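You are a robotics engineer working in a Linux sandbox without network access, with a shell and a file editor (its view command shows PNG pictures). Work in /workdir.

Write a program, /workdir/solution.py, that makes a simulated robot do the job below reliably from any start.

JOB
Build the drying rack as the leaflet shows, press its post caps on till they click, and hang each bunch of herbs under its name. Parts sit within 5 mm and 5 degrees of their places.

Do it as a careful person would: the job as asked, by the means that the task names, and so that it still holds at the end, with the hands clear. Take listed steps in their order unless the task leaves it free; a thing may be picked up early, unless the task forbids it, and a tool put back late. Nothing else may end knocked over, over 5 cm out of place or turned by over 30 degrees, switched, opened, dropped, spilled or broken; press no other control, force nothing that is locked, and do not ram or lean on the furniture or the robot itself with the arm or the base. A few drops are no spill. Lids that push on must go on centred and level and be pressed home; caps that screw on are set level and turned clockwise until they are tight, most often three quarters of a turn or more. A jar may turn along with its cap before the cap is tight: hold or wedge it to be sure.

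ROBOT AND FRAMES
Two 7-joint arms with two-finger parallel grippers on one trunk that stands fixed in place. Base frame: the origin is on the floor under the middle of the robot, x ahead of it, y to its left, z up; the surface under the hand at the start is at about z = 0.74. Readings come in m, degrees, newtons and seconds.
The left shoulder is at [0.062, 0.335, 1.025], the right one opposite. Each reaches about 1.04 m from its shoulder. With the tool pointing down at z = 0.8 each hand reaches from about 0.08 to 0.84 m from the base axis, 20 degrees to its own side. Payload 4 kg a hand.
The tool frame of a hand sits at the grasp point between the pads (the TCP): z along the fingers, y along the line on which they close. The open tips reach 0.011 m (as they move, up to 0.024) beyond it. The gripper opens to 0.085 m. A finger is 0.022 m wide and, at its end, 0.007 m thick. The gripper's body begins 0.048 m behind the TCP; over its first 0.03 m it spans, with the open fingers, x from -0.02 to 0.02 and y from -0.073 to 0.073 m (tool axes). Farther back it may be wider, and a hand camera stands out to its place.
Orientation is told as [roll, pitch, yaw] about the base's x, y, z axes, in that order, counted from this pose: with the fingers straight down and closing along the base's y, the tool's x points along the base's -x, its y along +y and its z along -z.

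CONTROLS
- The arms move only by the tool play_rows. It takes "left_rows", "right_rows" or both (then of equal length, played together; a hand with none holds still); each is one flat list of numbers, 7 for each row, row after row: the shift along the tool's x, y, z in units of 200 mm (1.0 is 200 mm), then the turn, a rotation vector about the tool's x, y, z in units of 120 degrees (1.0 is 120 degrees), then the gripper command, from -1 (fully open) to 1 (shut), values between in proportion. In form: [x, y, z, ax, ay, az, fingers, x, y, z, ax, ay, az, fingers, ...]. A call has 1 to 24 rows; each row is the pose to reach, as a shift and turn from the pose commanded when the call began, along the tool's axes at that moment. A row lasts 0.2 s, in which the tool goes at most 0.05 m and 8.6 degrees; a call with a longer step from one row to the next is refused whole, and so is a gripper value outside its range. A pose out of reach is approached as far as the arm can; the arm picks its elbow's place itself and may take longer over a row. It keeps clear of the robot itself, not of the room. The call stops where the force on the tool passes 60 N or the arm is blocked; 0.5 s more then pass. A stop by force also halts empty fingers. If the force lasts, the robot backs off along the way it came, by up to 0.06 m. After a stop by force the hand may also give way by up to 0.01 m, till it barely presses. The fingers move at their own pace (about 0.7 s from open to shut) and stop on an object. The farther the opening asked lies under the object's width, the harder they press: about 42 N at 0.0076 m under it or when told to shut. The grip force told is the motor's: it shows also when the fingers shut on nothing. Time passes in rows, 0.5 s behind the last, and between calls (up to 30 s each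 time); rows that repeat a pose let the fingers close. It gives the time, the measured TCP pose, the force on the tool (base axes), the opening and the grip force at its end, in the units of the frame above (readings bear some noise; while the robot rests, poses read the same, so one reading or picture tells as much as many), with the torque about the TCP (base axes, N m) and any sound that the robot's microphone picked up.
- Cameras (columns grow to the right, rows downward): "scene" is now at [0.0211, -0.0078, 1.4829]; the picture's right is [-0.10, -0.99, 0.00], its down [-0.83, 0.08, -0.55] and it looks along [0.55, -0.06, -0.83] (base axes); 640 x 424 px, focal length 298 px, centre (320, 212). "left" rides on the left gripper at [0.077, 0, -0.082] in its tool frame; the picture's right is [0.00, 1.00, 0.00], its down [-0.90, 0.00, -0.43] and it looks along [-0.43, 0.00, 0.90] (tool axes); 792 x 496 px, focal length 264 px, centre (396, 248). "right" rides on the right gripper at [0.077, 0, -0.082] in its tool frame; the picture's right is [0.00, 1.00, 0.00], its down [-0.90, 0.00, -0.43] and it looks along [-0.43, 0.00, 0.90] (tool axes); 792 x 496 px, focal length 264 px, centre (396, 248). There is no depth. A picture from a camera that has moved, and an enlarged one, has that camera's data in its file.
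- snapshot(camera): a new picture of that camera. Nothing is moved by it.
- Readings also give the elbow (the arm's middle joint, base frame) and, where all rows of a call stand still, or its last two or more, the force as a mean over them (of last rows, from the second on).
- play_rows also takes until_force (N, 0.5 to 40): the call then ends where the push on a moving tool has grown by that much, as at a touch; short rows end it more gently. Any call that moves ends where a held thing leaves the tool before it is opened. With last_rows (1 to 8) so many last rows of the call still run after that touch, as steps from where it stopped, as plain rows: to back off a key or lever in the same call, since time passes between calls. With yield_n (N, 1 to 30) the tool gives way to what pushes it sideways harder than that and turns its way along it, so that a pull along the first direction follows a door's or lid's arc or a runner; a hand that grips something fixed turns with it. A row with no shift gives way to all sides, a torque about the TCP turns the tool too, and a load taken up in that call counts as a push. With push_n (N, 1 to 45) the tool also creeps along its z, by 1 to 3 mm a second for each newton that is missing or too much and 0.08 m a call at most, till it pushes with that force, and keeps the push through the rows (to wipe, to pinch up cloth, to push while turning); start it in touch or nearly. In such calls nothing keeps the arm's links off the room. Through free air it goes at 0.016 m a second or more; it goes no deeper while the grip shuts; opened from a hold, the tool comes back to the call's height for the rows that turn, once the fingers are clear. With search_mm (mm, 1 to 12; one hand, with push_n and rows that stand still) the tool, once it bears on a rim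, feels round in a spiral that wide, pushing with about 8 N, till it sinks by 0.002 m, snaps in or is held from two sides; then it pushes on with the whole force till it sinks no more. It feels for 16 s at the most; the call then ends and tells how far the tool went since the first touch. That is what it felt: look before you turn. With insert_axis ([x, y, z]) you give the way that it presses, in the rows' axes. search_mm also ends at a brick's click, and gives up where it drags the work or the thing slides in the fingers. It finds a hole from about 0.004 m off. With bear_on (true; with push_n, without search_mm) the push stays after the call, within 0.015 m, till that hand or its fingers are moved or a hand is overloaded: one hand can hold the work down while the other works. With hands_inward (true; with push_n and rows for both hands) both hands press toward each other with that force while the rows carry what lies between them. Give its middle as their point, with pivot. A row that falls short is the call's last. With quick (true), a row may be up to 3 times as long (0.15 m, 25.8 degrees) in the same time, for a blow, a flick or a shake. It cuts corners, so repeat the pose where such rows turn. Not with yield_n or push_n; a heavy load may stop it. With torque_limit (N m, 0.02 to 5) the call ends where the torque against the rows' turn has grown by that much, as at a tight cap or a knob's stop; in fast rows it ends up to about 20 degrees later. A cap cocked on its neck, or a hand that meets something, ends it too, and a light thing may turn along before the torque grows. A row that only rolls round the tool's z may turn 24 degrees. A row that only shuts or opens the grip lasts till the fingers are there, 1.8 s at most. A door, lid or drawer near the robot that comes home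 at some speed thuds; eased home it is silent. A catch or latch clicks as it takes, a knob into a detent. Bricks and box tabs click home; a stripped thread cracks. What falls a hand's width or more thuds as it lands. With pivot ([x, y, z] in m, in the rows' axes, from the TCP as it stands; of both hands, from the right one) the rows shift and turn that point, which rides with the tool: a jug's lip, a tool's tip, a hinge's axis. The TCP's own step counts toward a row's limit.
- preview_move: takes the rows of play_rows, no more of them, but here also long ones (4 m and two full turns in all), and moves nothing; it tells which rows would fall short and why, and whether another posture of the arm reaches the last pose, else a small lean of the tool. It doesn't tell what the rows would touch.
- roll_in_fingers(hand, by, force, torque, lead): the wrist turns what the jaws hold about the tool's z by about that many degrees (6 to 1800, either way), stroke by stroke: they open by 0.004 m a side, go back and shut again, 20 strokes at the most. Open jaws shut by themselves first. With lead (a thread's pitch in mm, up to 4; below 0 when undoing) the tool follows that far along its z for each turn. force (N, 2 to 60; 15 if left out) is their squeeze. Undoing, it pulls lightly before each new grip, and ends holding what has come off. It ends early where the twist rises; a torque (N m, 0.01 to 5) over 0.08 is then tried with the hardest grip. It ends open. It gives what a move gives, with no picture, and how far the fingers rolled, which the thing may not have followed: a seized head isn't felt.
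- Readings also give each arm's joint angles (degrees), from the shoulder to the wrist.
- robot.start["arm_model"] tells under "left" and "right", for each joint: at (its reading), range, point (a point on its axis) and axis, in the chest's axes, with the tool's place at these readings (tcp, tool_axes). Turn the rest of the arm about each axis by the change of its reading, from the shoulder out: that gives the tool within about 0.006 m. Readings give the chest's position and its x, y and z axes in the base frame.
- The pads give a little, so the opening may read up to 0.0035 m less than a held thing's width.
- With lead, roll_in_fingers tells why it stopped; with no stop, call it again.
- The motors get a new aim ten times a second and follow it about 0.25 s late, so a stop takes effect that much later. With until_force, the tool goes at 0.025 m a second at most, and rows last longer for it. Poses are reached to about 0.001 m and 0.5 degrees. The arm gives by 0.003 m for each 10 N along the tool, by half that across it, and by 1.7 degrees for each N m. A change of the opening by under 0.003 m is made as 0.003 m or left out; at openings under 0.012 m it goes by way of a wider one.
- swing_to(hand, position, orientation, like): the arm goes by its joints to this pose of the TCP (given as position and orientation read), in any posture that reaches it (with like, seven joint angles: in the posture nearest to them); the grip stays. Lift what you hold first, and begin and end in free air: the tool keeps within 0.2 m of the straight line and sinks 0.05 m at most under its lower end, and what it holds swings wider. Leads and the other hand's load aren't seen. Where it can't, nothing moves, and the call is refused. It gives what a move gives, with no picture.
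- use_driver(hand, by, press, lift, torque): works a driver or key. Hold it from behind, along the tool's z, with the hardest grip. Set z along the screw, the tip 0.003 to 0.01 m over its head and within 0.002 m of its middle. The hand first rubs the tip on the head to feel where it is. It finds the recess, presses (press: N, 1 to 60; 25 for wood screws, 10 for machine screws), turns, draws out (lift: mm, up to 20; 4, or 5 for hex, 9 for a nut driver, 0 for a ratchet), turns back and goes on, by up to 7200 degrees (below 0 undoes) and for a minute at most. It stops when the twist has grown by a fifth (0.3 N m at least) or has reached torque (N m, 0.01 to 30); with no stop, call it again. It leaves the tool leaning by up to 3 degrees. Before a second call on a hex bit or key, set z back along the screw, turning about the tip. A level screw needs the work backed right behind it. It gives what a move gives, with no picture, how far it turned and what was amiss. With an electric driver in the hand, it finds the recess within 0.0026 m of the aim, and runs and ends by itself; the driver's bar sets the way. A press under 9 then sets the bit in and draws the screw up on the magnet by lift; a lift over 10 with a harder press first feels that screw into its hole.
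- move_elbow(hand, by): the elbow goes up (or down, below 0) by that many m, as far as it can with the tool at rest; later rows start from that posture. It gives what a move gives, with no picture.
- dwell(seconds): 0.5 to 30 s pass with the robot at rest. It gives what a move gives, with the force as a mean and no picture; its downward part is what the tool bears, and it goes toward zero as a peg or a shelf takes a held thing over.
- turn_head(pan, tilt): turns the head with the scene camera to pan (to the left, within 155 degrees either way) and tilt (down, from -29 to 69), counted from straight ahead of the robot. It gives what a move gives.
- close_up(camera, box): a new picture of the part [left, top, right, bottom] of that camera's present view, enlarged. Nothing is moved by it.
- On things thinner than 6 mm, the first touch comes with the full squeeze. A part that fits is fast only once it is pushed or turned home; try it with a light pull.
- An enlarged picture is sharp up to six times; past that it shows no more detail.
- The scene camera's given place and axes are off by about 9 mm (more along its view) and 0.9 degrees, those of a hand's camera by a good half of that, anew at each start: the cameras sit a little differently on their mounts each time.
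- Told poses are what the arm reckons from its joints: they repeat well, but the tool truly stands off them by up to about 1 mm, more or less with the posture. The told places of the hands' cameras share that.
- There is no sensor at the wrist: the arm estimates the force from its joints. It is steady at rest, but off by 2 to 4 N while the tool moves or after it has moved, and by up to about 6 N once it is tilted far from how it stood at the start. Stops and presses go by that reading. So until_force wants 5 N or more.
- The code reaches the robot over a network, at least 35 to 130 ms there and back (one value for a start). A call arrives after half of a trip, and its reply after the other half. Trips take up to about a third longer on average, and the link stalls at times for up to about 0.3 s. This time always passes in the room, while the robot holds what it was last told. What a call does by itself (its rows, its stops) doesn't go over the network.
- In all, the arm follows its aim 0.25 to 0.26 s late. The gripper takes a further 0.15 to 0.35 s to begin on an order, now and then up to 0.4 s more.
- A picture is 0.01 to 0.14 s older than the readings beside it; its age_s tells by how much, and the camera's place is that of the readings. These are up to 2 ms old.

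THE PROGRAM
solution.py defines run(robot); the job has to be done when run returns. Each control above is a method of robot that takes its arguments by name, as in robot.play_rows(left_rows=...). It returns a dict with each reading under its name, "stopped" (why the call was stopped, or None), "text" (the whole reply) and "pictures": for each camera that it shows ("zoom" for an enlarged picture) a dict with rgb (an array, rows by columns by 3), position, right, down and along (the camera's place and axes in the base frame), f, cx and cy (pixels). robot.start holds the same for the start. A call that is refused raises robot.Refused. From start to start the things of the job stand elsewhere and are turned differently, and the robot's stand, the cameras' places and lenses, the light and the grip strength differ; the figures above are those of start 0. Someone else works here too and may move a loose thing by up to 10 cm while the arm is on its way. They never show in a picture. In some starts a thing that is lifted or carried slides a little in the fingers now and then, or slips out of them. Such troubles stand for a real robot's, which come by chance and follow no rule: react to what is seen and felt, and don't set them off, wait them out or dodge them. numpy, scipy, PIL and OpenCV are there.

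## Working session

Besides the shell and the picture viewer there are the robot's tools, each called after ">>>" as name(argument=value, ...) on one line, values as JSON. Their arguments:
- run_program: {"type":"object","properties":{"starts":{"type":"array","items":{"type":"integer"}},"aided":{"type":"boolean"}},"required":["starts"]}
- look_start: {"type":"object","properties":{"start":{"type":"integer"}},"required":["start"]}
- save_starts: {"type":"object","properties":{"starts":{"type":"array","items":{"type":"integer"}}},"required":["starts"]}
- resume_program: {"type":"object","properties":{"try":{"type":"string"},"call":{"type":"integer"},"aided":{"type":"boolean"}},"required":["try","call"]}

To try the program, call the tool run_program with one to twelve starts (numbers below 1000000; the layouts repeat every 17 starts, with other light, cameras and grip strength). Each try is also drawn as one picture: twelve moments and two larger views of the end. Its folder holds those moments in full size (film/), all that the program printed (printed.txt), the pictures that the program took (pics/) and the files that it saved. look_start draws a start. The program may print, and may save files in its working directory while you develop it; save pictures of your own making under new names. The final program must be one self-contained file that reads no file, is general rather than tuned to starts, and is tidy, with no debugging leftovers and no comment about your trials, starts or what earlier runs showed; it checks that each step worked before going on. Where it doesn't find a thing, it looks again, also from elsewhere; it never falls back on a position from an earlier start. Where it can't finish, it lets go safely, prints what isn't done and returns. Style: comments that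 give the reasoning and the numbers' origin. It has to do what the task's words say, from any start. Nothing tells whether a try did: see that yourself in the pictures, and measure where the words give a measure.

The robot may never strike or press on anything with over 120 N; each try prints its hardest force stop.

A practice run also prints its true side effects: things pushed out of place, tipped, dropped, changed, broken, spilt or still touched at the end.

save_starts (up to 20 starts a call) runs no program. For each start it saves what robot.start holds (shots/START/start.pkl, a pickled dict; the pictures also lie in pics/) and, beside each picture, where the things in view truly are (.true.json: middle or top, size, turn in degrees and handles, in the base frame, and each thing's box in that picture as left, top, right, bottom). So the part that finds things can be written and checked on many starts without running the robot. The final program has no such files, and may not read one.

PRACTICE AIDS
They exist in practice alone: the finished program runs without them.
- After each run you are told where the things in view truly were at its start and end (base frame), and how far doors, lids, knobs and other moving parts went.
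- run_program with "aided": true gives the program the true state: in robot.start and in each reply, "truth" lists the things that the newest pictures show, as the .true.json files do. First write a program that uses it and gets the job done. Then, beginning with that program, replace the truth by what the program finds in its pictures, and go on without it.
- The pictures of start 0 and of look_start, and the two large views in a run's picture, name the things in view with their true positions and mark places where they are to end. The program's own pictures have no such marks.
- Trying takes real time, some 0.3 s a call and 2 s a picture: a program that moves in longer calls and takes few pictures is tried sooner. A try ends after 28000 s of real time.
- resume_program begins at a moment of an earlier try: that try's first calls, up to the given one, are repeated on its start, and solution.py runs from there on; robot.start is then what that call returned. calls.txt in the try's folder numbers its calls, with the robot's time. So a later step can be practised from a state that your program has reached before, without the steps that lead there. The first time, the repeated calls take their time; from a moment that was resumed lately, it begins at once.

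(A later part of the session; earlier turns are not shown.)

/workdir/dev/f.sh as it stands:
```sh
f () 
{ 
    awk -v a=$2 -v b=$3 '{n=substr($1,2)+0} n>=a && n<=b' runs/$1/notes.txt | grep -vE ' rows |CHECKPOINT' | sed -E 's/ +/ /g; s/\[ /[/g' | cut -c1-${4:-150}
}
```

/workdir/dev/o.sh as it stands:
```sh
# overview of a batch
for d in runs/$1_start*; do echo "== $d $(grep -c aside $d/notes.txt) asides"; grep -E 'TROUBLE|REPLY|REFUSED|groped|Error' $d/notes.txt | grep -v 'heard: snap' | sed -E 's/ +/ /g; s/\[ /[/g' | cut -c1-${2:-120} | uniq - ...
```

```bash
cd /workdir; bash dev/o.sh 044 140; . dev/f.sh; f 044_start184 560 700 150
```

```text
== runs/044_start180 2 asides
1 [93 238s] REPLY the right tool went since the first touch: [-0.0011, 0.001, -0.0013]
1 [95 238s] groped -0.4 [-0.12 0.13 0.4 ]
1 [375 777s] TROUBLE the cap does not lie as it seemed to
== runs/044_start181 1 asides
1 [374 754s] REPLY stopped in row 9 (left hand): the held thing left the tool; the commanded pose is now the measured one
1 [374 754s] TROUBLE the cap slipped out of the left hand
== runs/044_start182 7 asides
1 [542 1032s] REFUSED it found no way there; nothing moved
== runs/044_start183 4 asides
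== runs/044_start184 14 asides
8 [127 275s] REFUSED it found no way there; nothing moved
1 [409 751s] TROUBLE the cap does not lie as it seemed to
1 [527 943s] TROUBLE the right arm was held up on its way
1 [652 1170s] TROUBLE the bunch is not where it lay
12 [663 1196s] TROUBLE there is no place to lay the bunch aside
== runs/044_start185 4 asides
2 [177 363s] TROUBLE the rack has been moved
2 [503 956s] TROUBLE the bunch sits too askew in the fingers
1 [658 1244s] TROUBLE the rack has been moved
== runs/044_start186 4 asides
1 [190 399s] TROUBLE the screen is not where it lay
1 [413 819s] TROUBLE the cap does not lie as it seemed to
== runs/044_start187 2 asides
== runs/044_start188 1 asides
== runs/044_start189 4 asides
1 [25 69s] REPLY stopped in row 6 (left hand): the held thing left the tool; the commanded pose is now the measured one
1 [25 69s] TROUBLE the rail slipped out of the left hand
1 [60 135s] TROUBLE the bunch is not where it lay
== runs/044_start190 4 asides
1 [619 1191s] TROUBLE the bunch sits too askew in the fingers
1 [667 1289s] TROUBLE the bunch is not where it lay
1 [682 1324s] REFUSED it found no way there; nothing moved
1 [711 1378s] TROUBLE the bunch is not where it lay
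== runs/044_start191 4 asides
2 [474 921s] TROUBLE the bunch sits too askew in the fingers
[562 1015s] confirm bunch 0.9 0.82 60 [0.77 -0.35 0.46 0.55 0.91 -0.01]
[565 1020s] took bunch 12.3 30.1 [-0.3 -0.6 2. ]
[566 1020s] confirm bunch 0.97 0.93 59 [0.71 0.08 -0.42 0.75 -0.81 0.67]
[569 1030s] watch 30 [0.81 0.59 -0.02]
[570 1030s] rack 0 0.7 625 [-2.3 -4.86 -0.56 -0.16 0.11 0.29]
[572 1030s] measure 2 0.93 0.7 915 [0.15 -0.03 -0.4 -0.19 -0.58 -0.02] [-0.05 -0.4 0.21 -0.04 -0.03 -0.14] [2.05 0.41 2.66]
[575 1037s] measure 2 0.9 0.71 970 [-0.06 -0.01 0.11 0.12 0.17 -0.02] [-0.01 0.4 -0.16 0.02 0.02 0.04] [2.27 0.02 3.26]
[575 1037s] aim 12.0 [-0.35 -0.01 -0.49]
[577 1043s] pushed 12.0 12.25 [4.5 -0.6 2.5]
[579 1043s] measure 2 0.93 0.74 1018 [-0.04 -0. 0.01 0.07 -0.18 0.02] [0.02 -0.13 -0.1 0.03 -0.01 -0.01] [2.25 -0.06 3.43]
[579 1043s] reach 12.0 12.05 [11.94 -1.65 0.18]
[580 1048s] pushed 0.0 0.21 [4.6 0.4 3.2]
[582 1048s] measure 2 0.87 0.75 1054 [0.18 0.05 0.15 -1.46 1.44 -0.46] [0.19 -0.11 0.28 0.02 -0. -0.01] [2.15 0.09 3.79]
[582 1048s] reach 0.0 0.72 [0.65 -0.67 -0.17]
[587 1054s] holds the bunch for peg 2 0.9 136 0.76 [-0.42 -0.7 -0.06 -0.59 -0.37 0.09]
[587 1054s] fill the bunch for peg 3 right 3.2 [0.67 -0.28 0.75]
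[592 1067s] confirm bunch 0.95 0.93 80 [0.45 0.98 -0.6 0.32 1.65 1.07]
[595 1073s] took bunch 12.3 30.2 [-0.7 0. 2.1]
[596 1073s] confirm bunch 0.89 0.8 82 [0.44 -0.67 -0.66 0.14 0.54 -0.72]
[599 1084s] watch 28 [0.81 0.59 -0.03]
[600 1084s] rack 0 0.72 584 [-2.81 -4.56 -0.94 -0.22 0.19 0.48]
[602 1084s] measure 2 0.91 0.7 907 [0.29 -0.75 -1. 1.12 -1. 1.28] [-0.61 0.03 -0.51 0.12 -0.02 0.08] [0.69 -0.19 2.22]
[606 1092s] measure 2 0.85 0.73 1026 [0.12 -0.06 0.3 -0.76 0.87 0.12] [0.17 -0.14 0.18 0.04 0.04 0.08] [0.79 -0.16 2.6 ]
[606 1092s] aim 12.0 [-0.04 -0.67 -0.68]
[609 1099s] pushed 12.0 12.04 [4.4 0.7 1.6]
[611 1099s] measure 2 0.85 0.79 1091 [-0.4 -0.06 -0.04 1.06 -1.22 0.18] [0.04 0.06 -0.15 -0.01 0. -0.02] [0.93 -0.16 2.74]
[611 1099s] reach 12.0 11.21 [11.19 -0.77 0.29]
[612 1103s] pushed 0.0 0.05 [3.5 0. 2.6]
[614 1103s] measure 2 0.86 0.79 1096 [0.27 0.09 0.13 -1.23 1.02 -0.18] [0.11 -0.13 0.32 -0.03 -0.02 0.03] [0.93 0.02 2.96]
[614 1103s] reach 0.0 -0.22 [-0.25 -0.29 0.74]
[619 1110s] holds the bunch for peg 3 0.84 148 0.73 [-0.22 0.32 -0. -0.39 -0.27 -0.01]
[619 1110s] fill the bunch for peg 4 right 2.53 [0.52 -0.28 0.75]
[623 1120s] confirm bunch 0.95 0.93 84 [0.92 0.18 -0.62 0.98 1.62 0.4 ]
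[626 1126s] took bunch 12.3 30.3 [-0.8 -0.6 -0.3]
[627 1126s] confirm bunch 0.88 0.87 83 [0.47 -0.4 -0.45 0.06 0.93 -0.26]
[630 1137s] watch 26 [0.81 0.59 -0.02]
[631 1137s] rack 0 0.69 537 [-2.06 -5.09 -0.87 -0.29 0.18 0.31]
[633 1137s] measure 2 0.85 0.71 837 [-0. 0.07 -0.05 -0.17 0.12 -0.12] [-0.31 -0.08 -0.25 -0.09 0. 0.02] [0.99 1.17 0.61]
[636 1142s] measure 2 0.89 0.78 962 [-0.15 -0.1 -0.05 -0.05 -0.44 0.2 ] [0.39 0.14 -0.06 0.12 -0. 0. ] [0.89 1.17 0.65]
[636 1142s] aim 12.0 [-0.41 -0.27 0.17]
[638 1149s] pushed 12.0 12.07 [4.4 -0.1 2.4]
[640 1149s] measure 2 0.85 0.84 1036 [0.04 0.12 0.09 -0.38 0.3 -0.15] [-0.23 -0.3 0.06 0.04 -0. 0.01] [0.74 1.04 0.73]
[640 1149s] reach 12.0 11.66 [11.59 -1.31 0.04]
[641 1153s] pushed 0.0 0.19 [3.3 1.2 1.5]
[643 1153s] measure 2 0.85 0.83 1024 [0.25 0.02 0.17 -0.52 0.95 -0.09] [0.1 0.22 -0. -0.04 -0.01 -0.02] [0.64 0.97 0.94]
[643 1153s] reach 0.0 0.79 [0.75 -0.43 0.46]
[648 1160s] holds the bunch for peg 4 0.86 152 0.8 [0.02 0.07 -0.22 -1.07 -0.28 0.75]
[648 1160s] fill the bunch for peg 5 right 4.82 [0.7 -0.16 0.75]
[652 1170s] others -19.85 [-19.84 -20.79]
[652 1170s] others -19.85 []
[652 1170s] confirm bunch 0.0 0.0 68 [2.64 0.18 -0.25 -0.12 2.67 0.04]
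[652 1170s] TROUBLE the bunch is not where it lay
[655 1178s] bunch [0.74 0.52 0.03 0.02 0.02 0.01]
[655 1178s] fill the bunch for peg 5 right 3.42 [0.65 -0.19 0.75]
[658 1184s] others 4.1 [3.53 -8.15]
[658 1184s] others 4.1 []
[658 1184s] confirm bunch 0.73 0.46 76 [-0.69 2.77 -2.03 -0.95 -1.59 0.46]
[661 1192s] took bunch 12.0 27.1 [-0.4 -0.5 0. ]
[662 1192s] others -2.94 [-4.14 -4.18]
[662 1192s] others -2.94 [10.17 9.63 8.71 7.96]
[662 1192s] confirm bunch 0.63 0.65 63 [-2.95 17.12 -3.69 -6.83 7.26 91.64]
[663 1196s] TROUBLE there is no place to lay the bunch aside
[663 1196s] TROUBLE there is no place to lay the bunch aside
[663 1196s] TROUBLE there is no place to lay the bunch aside
[663 1196s] TROUBLE there is no place to lay the bunch aside
[663 1196s] TROUBLE there is no place to lay the bunch aside
[663 1196s] TROUBLE there is no place to lay the bunch aside
[663 1196s] TROUBLE there is no place to lay the bunch aside
[663 1196s] TROUBLE there is no place to lay the bunch aside
[663 1196s] TROUBLE there is no place to lay the bunch aside
[663 1196s] TROUBLE there is no place to lay the bunch aside
[663 1196s] TROUBLE there is no place to lay the bunch aside
[663 1196s] TROUBLE there is no place to lay the bunch aside
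```

```bash
cd /workdir && cat src/80_build.py
```

```text
# ---------------------------------------------------------------- building

class Builder(Handler):
    """Does the leaflet's steps."""

    def __init__(self, robot):
        super().__init__(robot)
        self.rack = Rack(self.bench)
        self.sited = False
        self.roomy = None  # the rack's pose at which every loose part was last known to stay in reach

    def set_aside(self, part, site=None, keep_off=False):
        seats = self.rack.seats_for(part)
        self.lay_aside(part, self.rack.ways_in(seats[0], site), self.rack.seats.index(seats[-1]), keep_off)

    def free_both(self):
        for hand in self.hands:
            if hand.load:
                self.set_aside(hand.load)

    # ---- the base

    def place_base(self):
        """Slides the base to where both arms can build on it, with its front to the robot. Once
        it has been there, it is left unless it is 7 mm further off than that."""
        shoulders = [hand.chain.shoulder for hand in self.hands]
        for _ in range(12):
            base = self.rack.base
            if not base.checked:
                self.find_lettering(base)
            if unfitness(*base.T[:2, 3], heading(base.T[:, 0]), shoulders, -0.007 * self.sited) == 0:
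                self.sited = True
                return self.rack.stands_at(base.T)
            path = slide_path(self.bench, base, shoulders)
            swept = np.any([self.bench.plan.outline(BASE, T, 2 * MM) for T in straight(path, 0.01, 3)], axis=0)
            held = [hand.load for hand in self.hands if hand.load]
            crossed = [p for p in self.bench.loose() if (self.bench.covered([p], 0) & swept).any()]
            in_way = [p for p in held if p.kind is not RAIL] + crossed or self.hemmed_in(base, path[-1])
            note("path", len(path), path[-1][:2, 3], heading(path[-1][:, 0]), [p.kind.name for p in in_way])  # dev
            if in_way or not self.slide(base, path):
                if not in_way + held:
                    raise NoWay("no hand can slide the base")
                part = min(in_way + held, key=lambda p: p.kind is RAIL)
                self.clear_away(part, path[-1], binary_dilation(swept, iterations=3))
        raise NoWay("the base does not get to its place")

    def clear_away(self, part, site, swept):
        """Takes a part out of the base's way. The long rail seldom has a place to go before the
        posts are off the table, so one hand keeps it till then."""
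        self.rack.reserve(site)
        if part.kind is RAIL and len(self.free_hands()) == 2:
            for hand in self.hands:
                for grasp in self.grasps(part, part.T, [hand])[:1]:
                    return self.take(part, grasp)
        with suppress(NoWay):  # failing that, it will have to be moved once more
            return self.set_aside(part, site, swept)
        self.lay_aside(part, keep_off=swept)

    def slide(self, base, path):
        """Draws the base along as much of the path as one grip allows, since it is too heavy to be
        lifted by one end. Tells whether a free hand could."""
        for share in (1, 0.7, 0.45, 0.25):
            stretch = [shift(z=1 * MM) @ T for T in path[:max(2, round(share * len(path)))]]
            grasps = self.grasps(base, base.T, self.free_hands(), slide=stretch)
            if grasps:
                break
        else:
            return False
        hand, planned = grasps[0].hand, base.T
        self.take(base, grasps[0], [T @ inv(grasps[0].grip) for T in stretch])
        try:
            if apart(planned, base.T)[0] < 5 * MM:
                hand.follow([T @ inv(hand.grip) for T in stretch + [shift(z=-1 * MM) @ stretch[-1]]], 0.008, 2.0)
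        finally:
            hand.let_go()
            self.rack.stands_at(base.T)
        base.tried.clear()
        self.find_rack()
        return True

    def find_rack(self):
        """Looks at the rack from before and above."""
        target = apply(self.rack.T, (0, 0, 0.08 if self.rack.built() else 0))
        out = unit(target * (1, 1, 0))
        for slopes_down in ((1.0, 1.7, 0.6), (3.0, 0.4)):
            camera = self.visit(target, [out - steep * Z for steep in slopes_down], 0.33)
            T = camera and self.rack.find(camera.look())
            if T is not None:
                return self.rack.stands_at(T)
        if not self.rack.built():
            self.bench.lose(self.rack.base)
        raise Trouble("the rack can't be found")

    def make_room(self):
        """Moves the parts that no hand could get at once the rack stands beside them."""
        if self.roomy is not None and stride(self.roomy, self.rack.T, 0.012, 4) < 1:
            return
        roomy = self.rack.T
        for part in self.bench.loose():
            earlier = self.rack.seats.index(self.rack.seats_for(part)[-1])
            if not self.within_reach(part, also=self.bench.reserved[:earlier]):
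                try:
                    self.set_aside(part)
                except NoWay:  # there may be a way once a hand is free or other parts are gone
                    roomy = None
        self.roomy = roomy

    # ---- building a part in

    def watch(self, fitting):
        """Brings the other hand's camera to a side view of the joint, if that hand is free and
        can get there. A held part slips in the plane of the pads, which is best seen face on;
        30 degrees off that, the holes show too."""
        hand, seat = fitting.hand, fitting.seat
        steps = hand.chain.trace(hand.q, straight(fitting.course() + [fitting.tool(0) @ shift(z=-0.07)]))[0][:, 0]
        obstacles = self.bench.obstacles(balls=hand.balls(steps[::2]).reshape(-1, 4))
        joints = apply(self.rack.T, seat.joints - 5 * MM * seat.way)
        holder = placed(hand_balls(hand.width), fitting.tool(seat.depth))[0]
        options = []
        for azimuth, steep in itertools.product(range(0, 360, 15), (0.2, 0.5, 0.9)):
            direction = unit(turn(Z, azimuth)[:3, 0] - steep * Z)
            eye = joints.mean(0) - 0.27 * direction
            covered = behind(holder, joints, eye).any() or any(
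                hidden(shape.boxes, apply(inv(T), joints), apply(inv(T), eye)).any()
                for shape, T in self.bench.shapes())
            if not covered and direction @ fitting.way > 0.1:
                off = np.degrees(np.arccos(abs(direction @ hand.tool[:3, 1])))
                edge_on = max(0, 0.5 - direction @ fitting.way) * (seat.kind is BUNCH)  # its loop has to show open
                options.append((direction, ((off - 30) / 20) ** 2 + (edge_on / 0.2) ** 2))
        if not hand.other.load and options:
            fitting.watcher = self.point_camera(self.viewpoints(hand.other, joints.mean(0), options, 0.27, obstacles))
        note("watch", len(options), fitting.watcher and (inv(self.rack.T) @ fitting.watcher.place())[:3, 2])  # dev

    def build_in(self, fitting):
        hand, seat = fitting.hand, fitting.seat
        self.travel(hand, fitting.course())
        self.watch(fitting)
        T = fitting.watcher and self.rack.find(fitting.watcher.look())
        if T is not None and stride(self.rack.T, T, 0.008, 3) > 1:
            self.rack.stands_at(T)
            raise Trouble("the rack has been moved")
        try:
            fitting.complete()
        except Trouble:
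            if hand.load and not hand.emptied:
                raise
            hand.load = None  # it may have slipped into its seat
        if not fitting.holds() and not self.sits(fitting.part, seat):
            self.bench.lose(fitting.part)
            raise Trouble(f"{seat.name} did not stay in its place")
        fitting.part.seat = seat
        self.rack.stands_at(self.rack.T)

    def sits(self, part, seat):
        """Whether a close look of its own shows a part in a seat. It is tried from both sides of
        the front, and the rack is found anew in between."""
        for side in (-1, 1):
            part.T = self.rack.T @ seat.T
            corners = apply(part.T, seat.kind.corners)
            directions = [self.rack.T[:3, :3] @ (aside * side, 1, -steep)
                          for steep in (0.4, 0.8) for aside in (0.4, 0.15)]
            camera = self.visit(part.middle, directions, 0.25)
            if camera and self.rack.holds(part, seat, [camera.look(np.vstack([corners - 0.05, corners + 0.05]))]):
                return True
            with suppress(Trouble):
                self.find_rack()
        return False

    def press_on(self, cap):
        """Presses down a cap that stands on its post. The shut fingers bear flat on it, with their
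        tips or their side, so that the rack isn't pushed sideways. Push fits take up to 30 N."""
        dome = pose(apply(self.rack.T @ cap.seat.T, CAP_HEIGHT * MM * Z))
        touches = DOWN @ shift(z=-tip_reach(0)), turn(Y, -89) @ shift(0.011, 0, 0.012 - tip_reach(0))
        courses = [[shift(z=up) @ dome @ turn(Z, yaw) @ touch for up in (0.04, -0.005)]
                   for yaw in range(0, 360, 30) for touch in touches]
        hand, course = self.bring_tips(cap, courses, 8 * MM)
        hand.hone(shift(z=0.012) @ course[-1], tolerance=1 * MM)
        cap.clicked = hand.press(-Z, 35)
        hand.go(course[0])
        if not cap.clicked:
            self.find_rack()
            if not self.sits(cap, cap.seat):
                self.bench.lose(cap)
            raise Trouble(f"{cap.seat.name} has not clicked")

    def offer(self, hand, seat):
        """Builds in the part that a hand holds, or else lays it down to be taken anew."""
        part = hand.load
        if hand.other.load:
            with suppress(NoWay):  # its camera is wanted, but it can be done without
                return self.set_aside(hand.other.load)
        fitting = min((Fitting(self.rack, hand, seat, turned) for turned in seat.turns), key=Fitting.ease)
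        part.fittings += 1
        if part.fittings <= 2 and np.isfinite(fitting.ease()):
            return self.build_in(fitting)
        part.balked.append(hand)
        failed = part.fittings > 2
        self.set_aside(part)
        if failed:  # it may have been misread, so it is found anew
            self.bench.lose(part)

    def fetch(self, seat):
        """Takes the handiest part for a seat, or first lays one where it can be taken the right way."""
        parts = [p for p in self.bench.loose() if seat in self.rack.seats_for(p)]
        options = [(grasp, part) for part in parts
                   for grasp in self.grasps(part, part.T, self.free_hands(), self.rack.ways_in(seat), True)[:1]]
        grasp, part = min(options, key=lambda option: option[0].cost, default=(None, None))
        if grasp and len(part.tried) < 3:
            note("fill", seat.name, grasp.hand.name, grasp.cost, part.middle)  # dev
            return self.take(part, grasp)
        if len(self.free_hands()) < 2:
            return self.free_both()
        for part in sorted(parts, key=lambda p: len(p.tried)):
            with suppress(NoWay):
                return self.set_aside(part)
        raise NoWay(f"no hand can get at {seat.name}")

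    def advance(self):
        """Does whatever comes next, going by how things stand."""
        for hand in self.hands:
            if hand.emptied:
                part, hand.load = hand.load, None
                part.T = hand.tool @ hand.grip
                self.bench.lose(part)
        if not self.surveyed:
            self.survey()
        self.recover()
        if self.rack.astray:
            self.find_rack()
        seat = self.rack.undone()[0]
        if not self.rack.built():
            self.place_base()
        elif len(self.rack.built()) < 5:  # it may have been moved; a screen will cover the grips on it
            with suppress(NoWay):
                self.place_base()
        for hand in self.hands:
            if hand.load and seat in self.rack.seats_for(hand.load):
                return self.offer(hand, seat)
        if seat.kind is not POST:
            self.free_both()
        for part in self.rack.built():
            if part.seat is seat:
                return self.press_on(part)
        self.make_room()
        self.fetch(seat)

    def inspect(self):
        """Looks the finished rack over from the front. A part that this view leaves in doubt gets
        a closer look, and if it isn't there, its seat is open again."""
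        target, back = apply(self.rack.T, (0, 0, 0.16)), self.rack.T[:3, 1]
        camera = self.visit(target, [back - steep * Z for steep in (0.4, 0.7, 0.2)], 0.35)
        corners = apply(self.rack.T, list(itertools.product((-0.17, 0.17), (-0.06, 0.06), (0, 0.3))))
        views = [camera.look(corners)] if camera else []
        T = self.rack.find(views[0]) if views else None
        if T is None:
            self.find_rack()
        else:
            self.rack.stands_at(T)
        for part in self.rack.built():
            if not self.rack.holds(part, part.seat, views) and not self.sits(part, part.seat):
                self.bench.lose(part)
                raise Trouble(f"{part.seat.name} has left its place")

    def work(self):
        """Fills the seats one by one. After a mishap the next step starts from what is then seen."""
        steps, mishap = Counter(), "the parts can't be taken the right way round"
        while True:
            checkpoint(self)  # dev
            undone = tuple(self.rack.undone())
            steps[undone[:1]] += 1
            if steps[undone[:1]] > 16:  # a seat takes two or three steps if all goes well
                raise Trouble(mishap)
            try:
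                if not undone:
                    return self.inspect()
                self.advance()
            except Trouble as trouble:
                note("TROUBLE", trouble)  # dev
                mishap = str(trouble)
                self.rack.astray |= isinstance(trouble, Astray)

    def stand_down(self):
        """Lays down whatever the hands hold, and takes them clear of the rack."""
        for hand in self.hands:
            with suppress(Trouble):
                if hand.load:
                    self.lay_aside(hand.load)
            with suppress(Trouble):
                if hand.load:  # no free place is in reach, so it goes down where it is
                    hand.feel((self.bench.level - hand.tool[2, 3]) * Z, 6, 4 * MM)
                    hand.let_go()
        for hand in self.hands + self.hands[:1]:  # the first may have to wait for the second
            with suppress(Trouble):
                self.park(hand)


def run(robot):
    builder = Builder(robot)
    try:
        builder.work()
        print("The rack is built and the herbs are hung.")
    except Trouble as trouble:
        undone = ", ".join(seat.name for seat in builder.rack.undone()) or "the last check"
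        print(f"Gave up: {trouble}. Not done: {undone}.")
    builder.stand_down()
```

```bash
cd /workdir && python3 dev/pic.py pics/m.png 0.9 2 044_start184:652,655,658,662; sed -n 60,181p src/25_parts.py; cat src/55_holds.py
```

```text
        s.rod((x, -12, 9), (x, 6 - PEG_TIP, 9), 2.9)
        s.rod((x, 6 - PEG_TIP, 9), (x, 3.5 - PEG_TIP, 9), 3, 4.8)
        s.rod((x, 2.5 - PEG_TIP, 9), (x, -PEG_TIP, 9), 4.8, 2.8)
        s.solid((x - 2.2, -12, 6.8), (x + 2.2, -PEG_TIP, 11.2))
        corners = np.array([(-1, -1, 0), (1, -1, 0), (1, 1, 0), (-1, 1, 0)]) * (18.5, 8.5, 0) + (x, 0, RAIL_HEIGHT)
        for i in range(4):
            s.line(corners[i - 1], corners[i])
    return s.done()


def key_shape():
    """Its shaft runs along y from the origin, where the head begins. The tip tapers sideways only."""
    s = Shape()
    s.box((-10, -29, -6), (10, 0, 6))
    s.box((-4, 0, -6), (4, 37, 6), without=[(1, 0), (1, 1)])
    s.solid((-1.6, 37, -6), (1.6, 42, 6))
    for a in (-1, 1):
        s.line((-1.6, 42, 6 * a), (1.6, 42, 6 * a), Y, a * Z)
        s.line((1.6 * a, 42, -6), (1.6 * a, 42, 6))
        for b in (-1, 1):
            s.line((4 * a, 37, 6 * b), (1.6 * a, 42, 6 * b), a * X, b * Z)
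    return s.done()


def cap_shape():
    """Its mouth is at the origin and its dome at +z."""
    s = Shape()
    profile = ((0, 11), (15, 11), (19, 10.3), (23, 8.4), (26, 5.5))
    for (z0, r0), (z1, r1) in zip(profile, profile[1:]):
        s.rod((0, 0, z0), (0, 0, z1), r0, r1)
    s.ring((0, 0, 0), X, Y, 10.8)
    s.ring((0, 0, 0), X, Y, 7.1, 12)  # its bore is chamfered
    s.ring((0, 0, 1.2), X, Y, 5.9, 12)
    s.solid((-9.8, -4.5, 0), (9.8, 4.5, 19))
    s.solid((-4.5, -9.8, 0), (4.5, 9.8, 19))
    s.solid((-7.6, -7.6, 0), (7.6, 7.6, 20))
    s.solid((-4, -4, 0), (4, 4, 27))
    return s.done()


def bunch_shape():
    """The middle of its loop is the origin; it hangs along -z, and a peg passes along y."""
    s = Shape()
    corners = LOOP * np.array([X, Z, -X, -Z])
    for i in range(4):
        s.rod(corners[i - 1], corners[i], 1.35)
    s.rod((0, 0, -36), (0, 0, -19), 6.2)      # the twine
    s.rod((0, 0, -19), (0, 0, -13.5), 4.5)    # the stems' ends
    s.solid((-4.3, -4.3, -50), (4.3, 4.3, -14))
    s.solid((-8, -7, -70), (8, 7, -50))
    s.solid((-13, -11, -104), (13, 11, -70))
    return s.done()


def pad_shape(opening):
    """What a hand's own camera sees of its 22 x 37.5 pads, in the tool frame: the dark inner
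    faces and the pale strips beside them."""
    s = Shape()
    y, z = opening / 2 / MM, tip_reach(opening) / MM
    for side in (-1, 1):
        s.line((-11, side * y, z - 3), (-11, side * y, z - 37))
        s.line((-8, side * y, z), (8, side * y, z))
        for out in (1.1, 6.3):
            s.line((11, side * (y + out), z - 3), (11, side * (y + out), z - 37))
        s.line((11, side * (y + 1.5), z - 37.5), (11, side * (y + 6), z - 37.5))
    return s.done()


class Kind:
    """A kind of part: its shape, how many the kit has, its outer bulk (boxes, mm), its tone
    and the ways it can lie on the table, the usual one first."""

    def __init__(self, name, shape, count, bulk, tone, lies):
        self.name, self.shape, self.count, self.tone = name, shape, count, tone
        self.bulk = np.sort(np.array(bulk, float), axis=1) * MM
        self.corners = np.array([c for lo, hi in self.bulk for c in itertools.product(*zip(lo, hi))])
        self.middle = (self.corners.min(0) + self.corners.max(0)) / 2
        self.length = np.ptp(self.corners, axis=0).max()
        self.balls = self.filled()
        self.rests = [shift(z=-apply(R, self.corners - self.middle)[:, 2].min()) @ R @ pose(-self.middle) for R in lies]

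    def lie(self, T):
        """How it lies at T: the nearest of its rests, and the heading by which that is turned."""
        rest = max(self.rests, key=lambda rest: rest[2, :3] @ T[2, :3])
        return rest, heading((T @ inv(rest))[:, 0])

    def filled(self):
        """The bulk filled with balls (x, y, z, radius), for keeping it clear while it is carried."""
        balls = []
        for lo, hi in self.bulk:
            radius = max((hi - lo).min() / 2, 6 * MM)
            steps = [np.linspace(a + radius, b - radius, int((b - a) / radius / 2.5) + 1) if b - a > 2.6 * radius
                     else [(a + b) / 2] for a, b in zip(lo, hi)]
            balls += [(*c, 1.3 * radius) for c in itertools.product(*steps)]
        return np.array(balls)


FLAT = np.eye(4)
BASE = Kind("base", base_shape(), 1, [[(-160, -55, 0), (160, 55, 18.5)], [(-157, -22, 18), (-113, 22, 34)],
                                      [(113, -22, 18), (157, 22, 34)]], "dark", [FLAT])
POST = Kind("post", post_shape(), 2, [[(-10, -10, 0), (10, 10, 241)], [(-6, -6, 241), (6, 6, 270)]], "light",
            [turn(Y, 90), turn(Y, 90) @ turn(Z, 90)])
SCREEN = Kind("screen", screen_shape(), 2,
              [[(-113, -45, 0), (113, -37, 16)], [(-113, 37, 0), (113, 45, 16)], [(-113, -45, 0), (-105, 45, 16)],
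               [(105, -45, 0), (113, 45, 16)], [(-156, -21, 0), (-113, 21, 16)], [(113, -21, 0), (156, 21, 16)]],
              "light", [FLAT])
RAIL = Kind("rail", rail_shape(), 1, [[(-152, -12, 0), (152, 12, 18)]]
            + [[(peg_x(i) - 4, -PEG_TIP, 5), (peg_x(i) + 4, -12, 13)] for i in range(6)], "light",
            [FLAT, turn(X, -90)])
KEY = Kind("key", key_shape(), 4, [[(-10, -29, -6), (10, 0, 6)], [(-4, 0, -6), (4, 42, 6)]], "dark",
           [FLAT, turn(Y, 90)])
CAP = Kind("cap", cap_shape(), 2,
           [[(-11, -11, 0), (11, 11, 17)], [(-8, -8, 17), (8, 8, 23)], [(-4, -4, 23), (4, 4, 28)]], "dark",
           [turn(X, angle) for angle in (90, 0, 120, 150)])  # the facets of its dome let it rest aslant
BUNCH = Kind("bunch", bunch_shape(), 6,
             [[(-15, -12, -108), (15, 12, -68)], [(-9, -8, -68), (9, 8, -48)], [(-6, -6, -48), (6, 6, -14)],
              [(-15, -1, -14), (15, 1, 16)]], "herb", [turn(X, 90), turn(X, 90) @ turn(Z, 90)])
KINDS = (SCREEN, BASE, RAIL, POST, BUNCH, KEY, CAP)  # large first: their outlines hold look-alikes of the small
# Where the middle of the lettering is, as ranges of x, y and z, and the way that it faces.
LETTERING = {BASE: (((-45, 45), (-55, -55), (4, 15)), -Y), RAIL: (((-45, 45), (-6, 6), (RAIL_HEIGHT,) * 2), Z)}


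# ---------------------------------------------------------------- how the parts are held, and where they go

class Hold:
    """How a kind of part is held. places are (point between the pads in mm, closing axis or None
    for a round part, width in mm); spare ones are for moving a part that the others can't get at.
    For building it in, the fingers must lean towards the part's axis along by (least, best, most)
    degrees. camera is what it costs to have the camera on the side that this axis points to, and
    on the other. The tips stay floor mm above the table."""

    def __init__(self, places, along, lean, camera=(0, 0), floor=1.2, spare=()):
        self.places, self.spare = places, list(spare)
        self.along, self.lean, self.camera, self.floor = along, lean, camera, floor * MM

    def grips(self, T, level, building=False):
        """Every way to take a part that lies at T, to build it in or only to move it, as (its pose
        in the tool frame, width, cost)."""
        for point, axis, width in self.places + ([] if building else self.spare):
            if axis is not None:
                closings = [T[:3, :3] @ axis]
            else:
                closings = [unit(np.cross(T[:3, 2], Z))] if abs(T[2, 2]) < 0.99 else [X, Y, unit(X + Y), unit(X - Y)]
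            p, spare = apply(T, np.array(point) * MM), any(point is place[0] for place in self.spare)
            for closing, flip, lean in itertools.product(closings, (0, 180), np.arange(-45, 46, 7.5)):
                if abs(closing[2]) < 0.3:
                    tool = turn(Z, heading(closing) + 90 + flip) @ DOWN @ turn(Y, lean)
                    ahead = tool[:3, 2]
                    lowest = level + self.floor + 11 * MM * np.hypot(*ahead[:2])  # a leaning pad's corner dips
                    tool[:3, 3] = p + ahead * (min(0.01, (lowest - p[2]) / ahead[2]) - tip_reach(width * MM))
                    grip = inv(tool) @ T
                    cost = self.awkwardness(grip) if building else (lean / 20) ** 2 + 2 * spare
                    if np.isfinite(cost):
                        yield grip, width * MM, cost

    def awkwardness(self, grip):
        """How ill a grip suits building the part in; infinite if it won't do."""
        side, _, ahead = grip[:3, :3] @ self.along
        least, best, most = self.lean
        lean = np.degrees(np.arcsin(np.clip(ahead, -1, 1)))
        return ((lean - best) / 20) ** 2 + self.camera[int(side < 0)] if least <= lean <= most else np.inf


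# The leans keep the hand off the rack and let its camera see the joint.
HOLDS = {
    BASE: Hold([((x, 0, 27), axis, 44) for x in (-POST_X, POST_X) for axis in (X, Y)], X, (-90, 0, 90), floor=20.5),
    POST: Hold([((0, 0, 118), axis, 20) for axis in (X, Y)], -Z, (20, 38, 48), (0, np.inf),
               spare=[((0, 0, z), axis, 20) for z in (60, 180) for axis in (X, Y)]),
    KEY: Hold([((0, -17, 0), X, 20), ((0, -17, 0), Z, 12)], Y, (18, 30, 40), (np.inf, 0), spare=[((0, 6, 0), Y, 71)]),
    SCREEN: Hold([((0, y, 8), Y, 8) for y in (-41, 41)], X, (-16, 0, 16), floor=5),
    RAIL: Hold([((0, 0, 9), Y, 24)], X, (-25, 0, 25), floor=2,
               spare=[((x, 0, 9), Y, 24) for x in (-39, 39)] + [((x, -10, 9), Z, 18) for x in (0, -39, 39)]),
    CAP: Hold([((0, 0, 11), None, 22)], -Z, (5, 22, 50), (0, 0.7), spare=[((0, 0, 14), Z, 28)]),
    BUNCH: Hold([((0, 0, -28), None, 12)], -Z, (-10, 12, 35), (2.5, 0)),
}


# For each kind: the parts that it meets; how far in (mm) it has to be for a picture to tell that it
# has found its joint; and how far short of home it may be let go, since some drop the rest of the way.
FITS = {POST: ((BASE,), 8, 3), KEY: ((BASE, POST), 7, 2.2), SCREEN: ((POST,), 42, 4),
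        RAIL: ((POST,), 10, 3), CAP: ((POST, RAIL), 6, 2), BUNCH: ((RAIL,), 8, 2)}


class Seat:
    """A place in the rack, in mm. The part goes the last depth mm along way, first meeting the
    rack at the joints, and is then still high by drop: a bunch is lowered from there, and a cap is
    let go to be pressed. It may be turned by any of turns about axis."""

    def __init__(self, name, kind, place, way, depth, joints, turns=(0, 180), axis=Z, drop=0.0):
        self.name, self.kind, self.T, self.way = name, kind, pose(np.array(place) * MM), way
        self.depth, self.joints, self.drop = depth * MM, np.array(joints) * MM, drop * MM
        self.turns = [turn(axis, angle) for angle in turns]
        self.hosts, self.entry, self.slack = FITS[kind][0], FITS[kind][1] * MM, FITS[kind][2] * MM
        self.release = self.T if kind is BUNCH else self.before(0)

    def before(self, distance):
        """The part's pose in the rack's frame, that far short of the end of its way in."""
        return pose(self.drop * Z - distance * self.way) @ self.T

    def course(self):
        """Its poses from 40 mm before the joint to where it is let go."""
        return [self.before(self.depth + 0.04), self.before(0), self.release]


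def leaflet():
    """The seats in the leaflet's order."""
    sides = (("left", -POST_X), ("right", POST_X))
    top, shoulder = SOCKET_FLOOR + POST_TIP, SOCKET_FLOOR + POST_SHOULDER
    tips = [(x, 0, top) for _, x in sides]
    seats = [Seat(f"the {side} post", POST, (x, 0, SOCKET_FLOOR), -Z, SOCKET_TOP - SOCKET_FLOOR, [(x, 0, SOCKET_TOP)])
             for side, x in sides]
    for name, z in zip(("lower", "upper"), SOCKET_FLOOR + np.array(KEY_HOLES)):
        seats += [Seat(f"the {name} {side} key", KEY, (x, -10, z), Y, 42, [(x, -10, z)], axis=Y) for side, x in sides]
        seats.append(Seat(f"the {name} screen", SCREEN, (0, 0, z + 6), -Z, top - z - 6, tips))
    seats.append(Seat("the rail", RAIL, (0, 0, shoulder), -Z, top - shoulder, tips, turns=(0,)))
    z = shoulder + RAIL_HEIGHT
    # Pads that hold a cap about its middle reach 3 mm past its mouth, so it is let go 5 mm above the rail.
    seats += [Seat(f"the {side} cap", CAP, (x, 0, z), -Z, top - z - 5, [(x, 0, top)], range(0, 360, 45), drop=5)
              for side, x in sides]
    # The leaflet has the loops 29 mm before the rail's middle line. A loop's top corner comes to
    # rest on the peg when its middle is 8 mm under the peg's axis.
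    z = shoulder + RAIL_HEIGHT / 2
    seats += [Seat(f"the bunch for peg {i + 1}", BUNCH, (x, -29, z - 8), Y, PEG_TIP - 29, [(x, -PEG_TIP, z)], drop=8)
              for i, x in enumerate(map(peg_x, range(6)))]
    return seats
```

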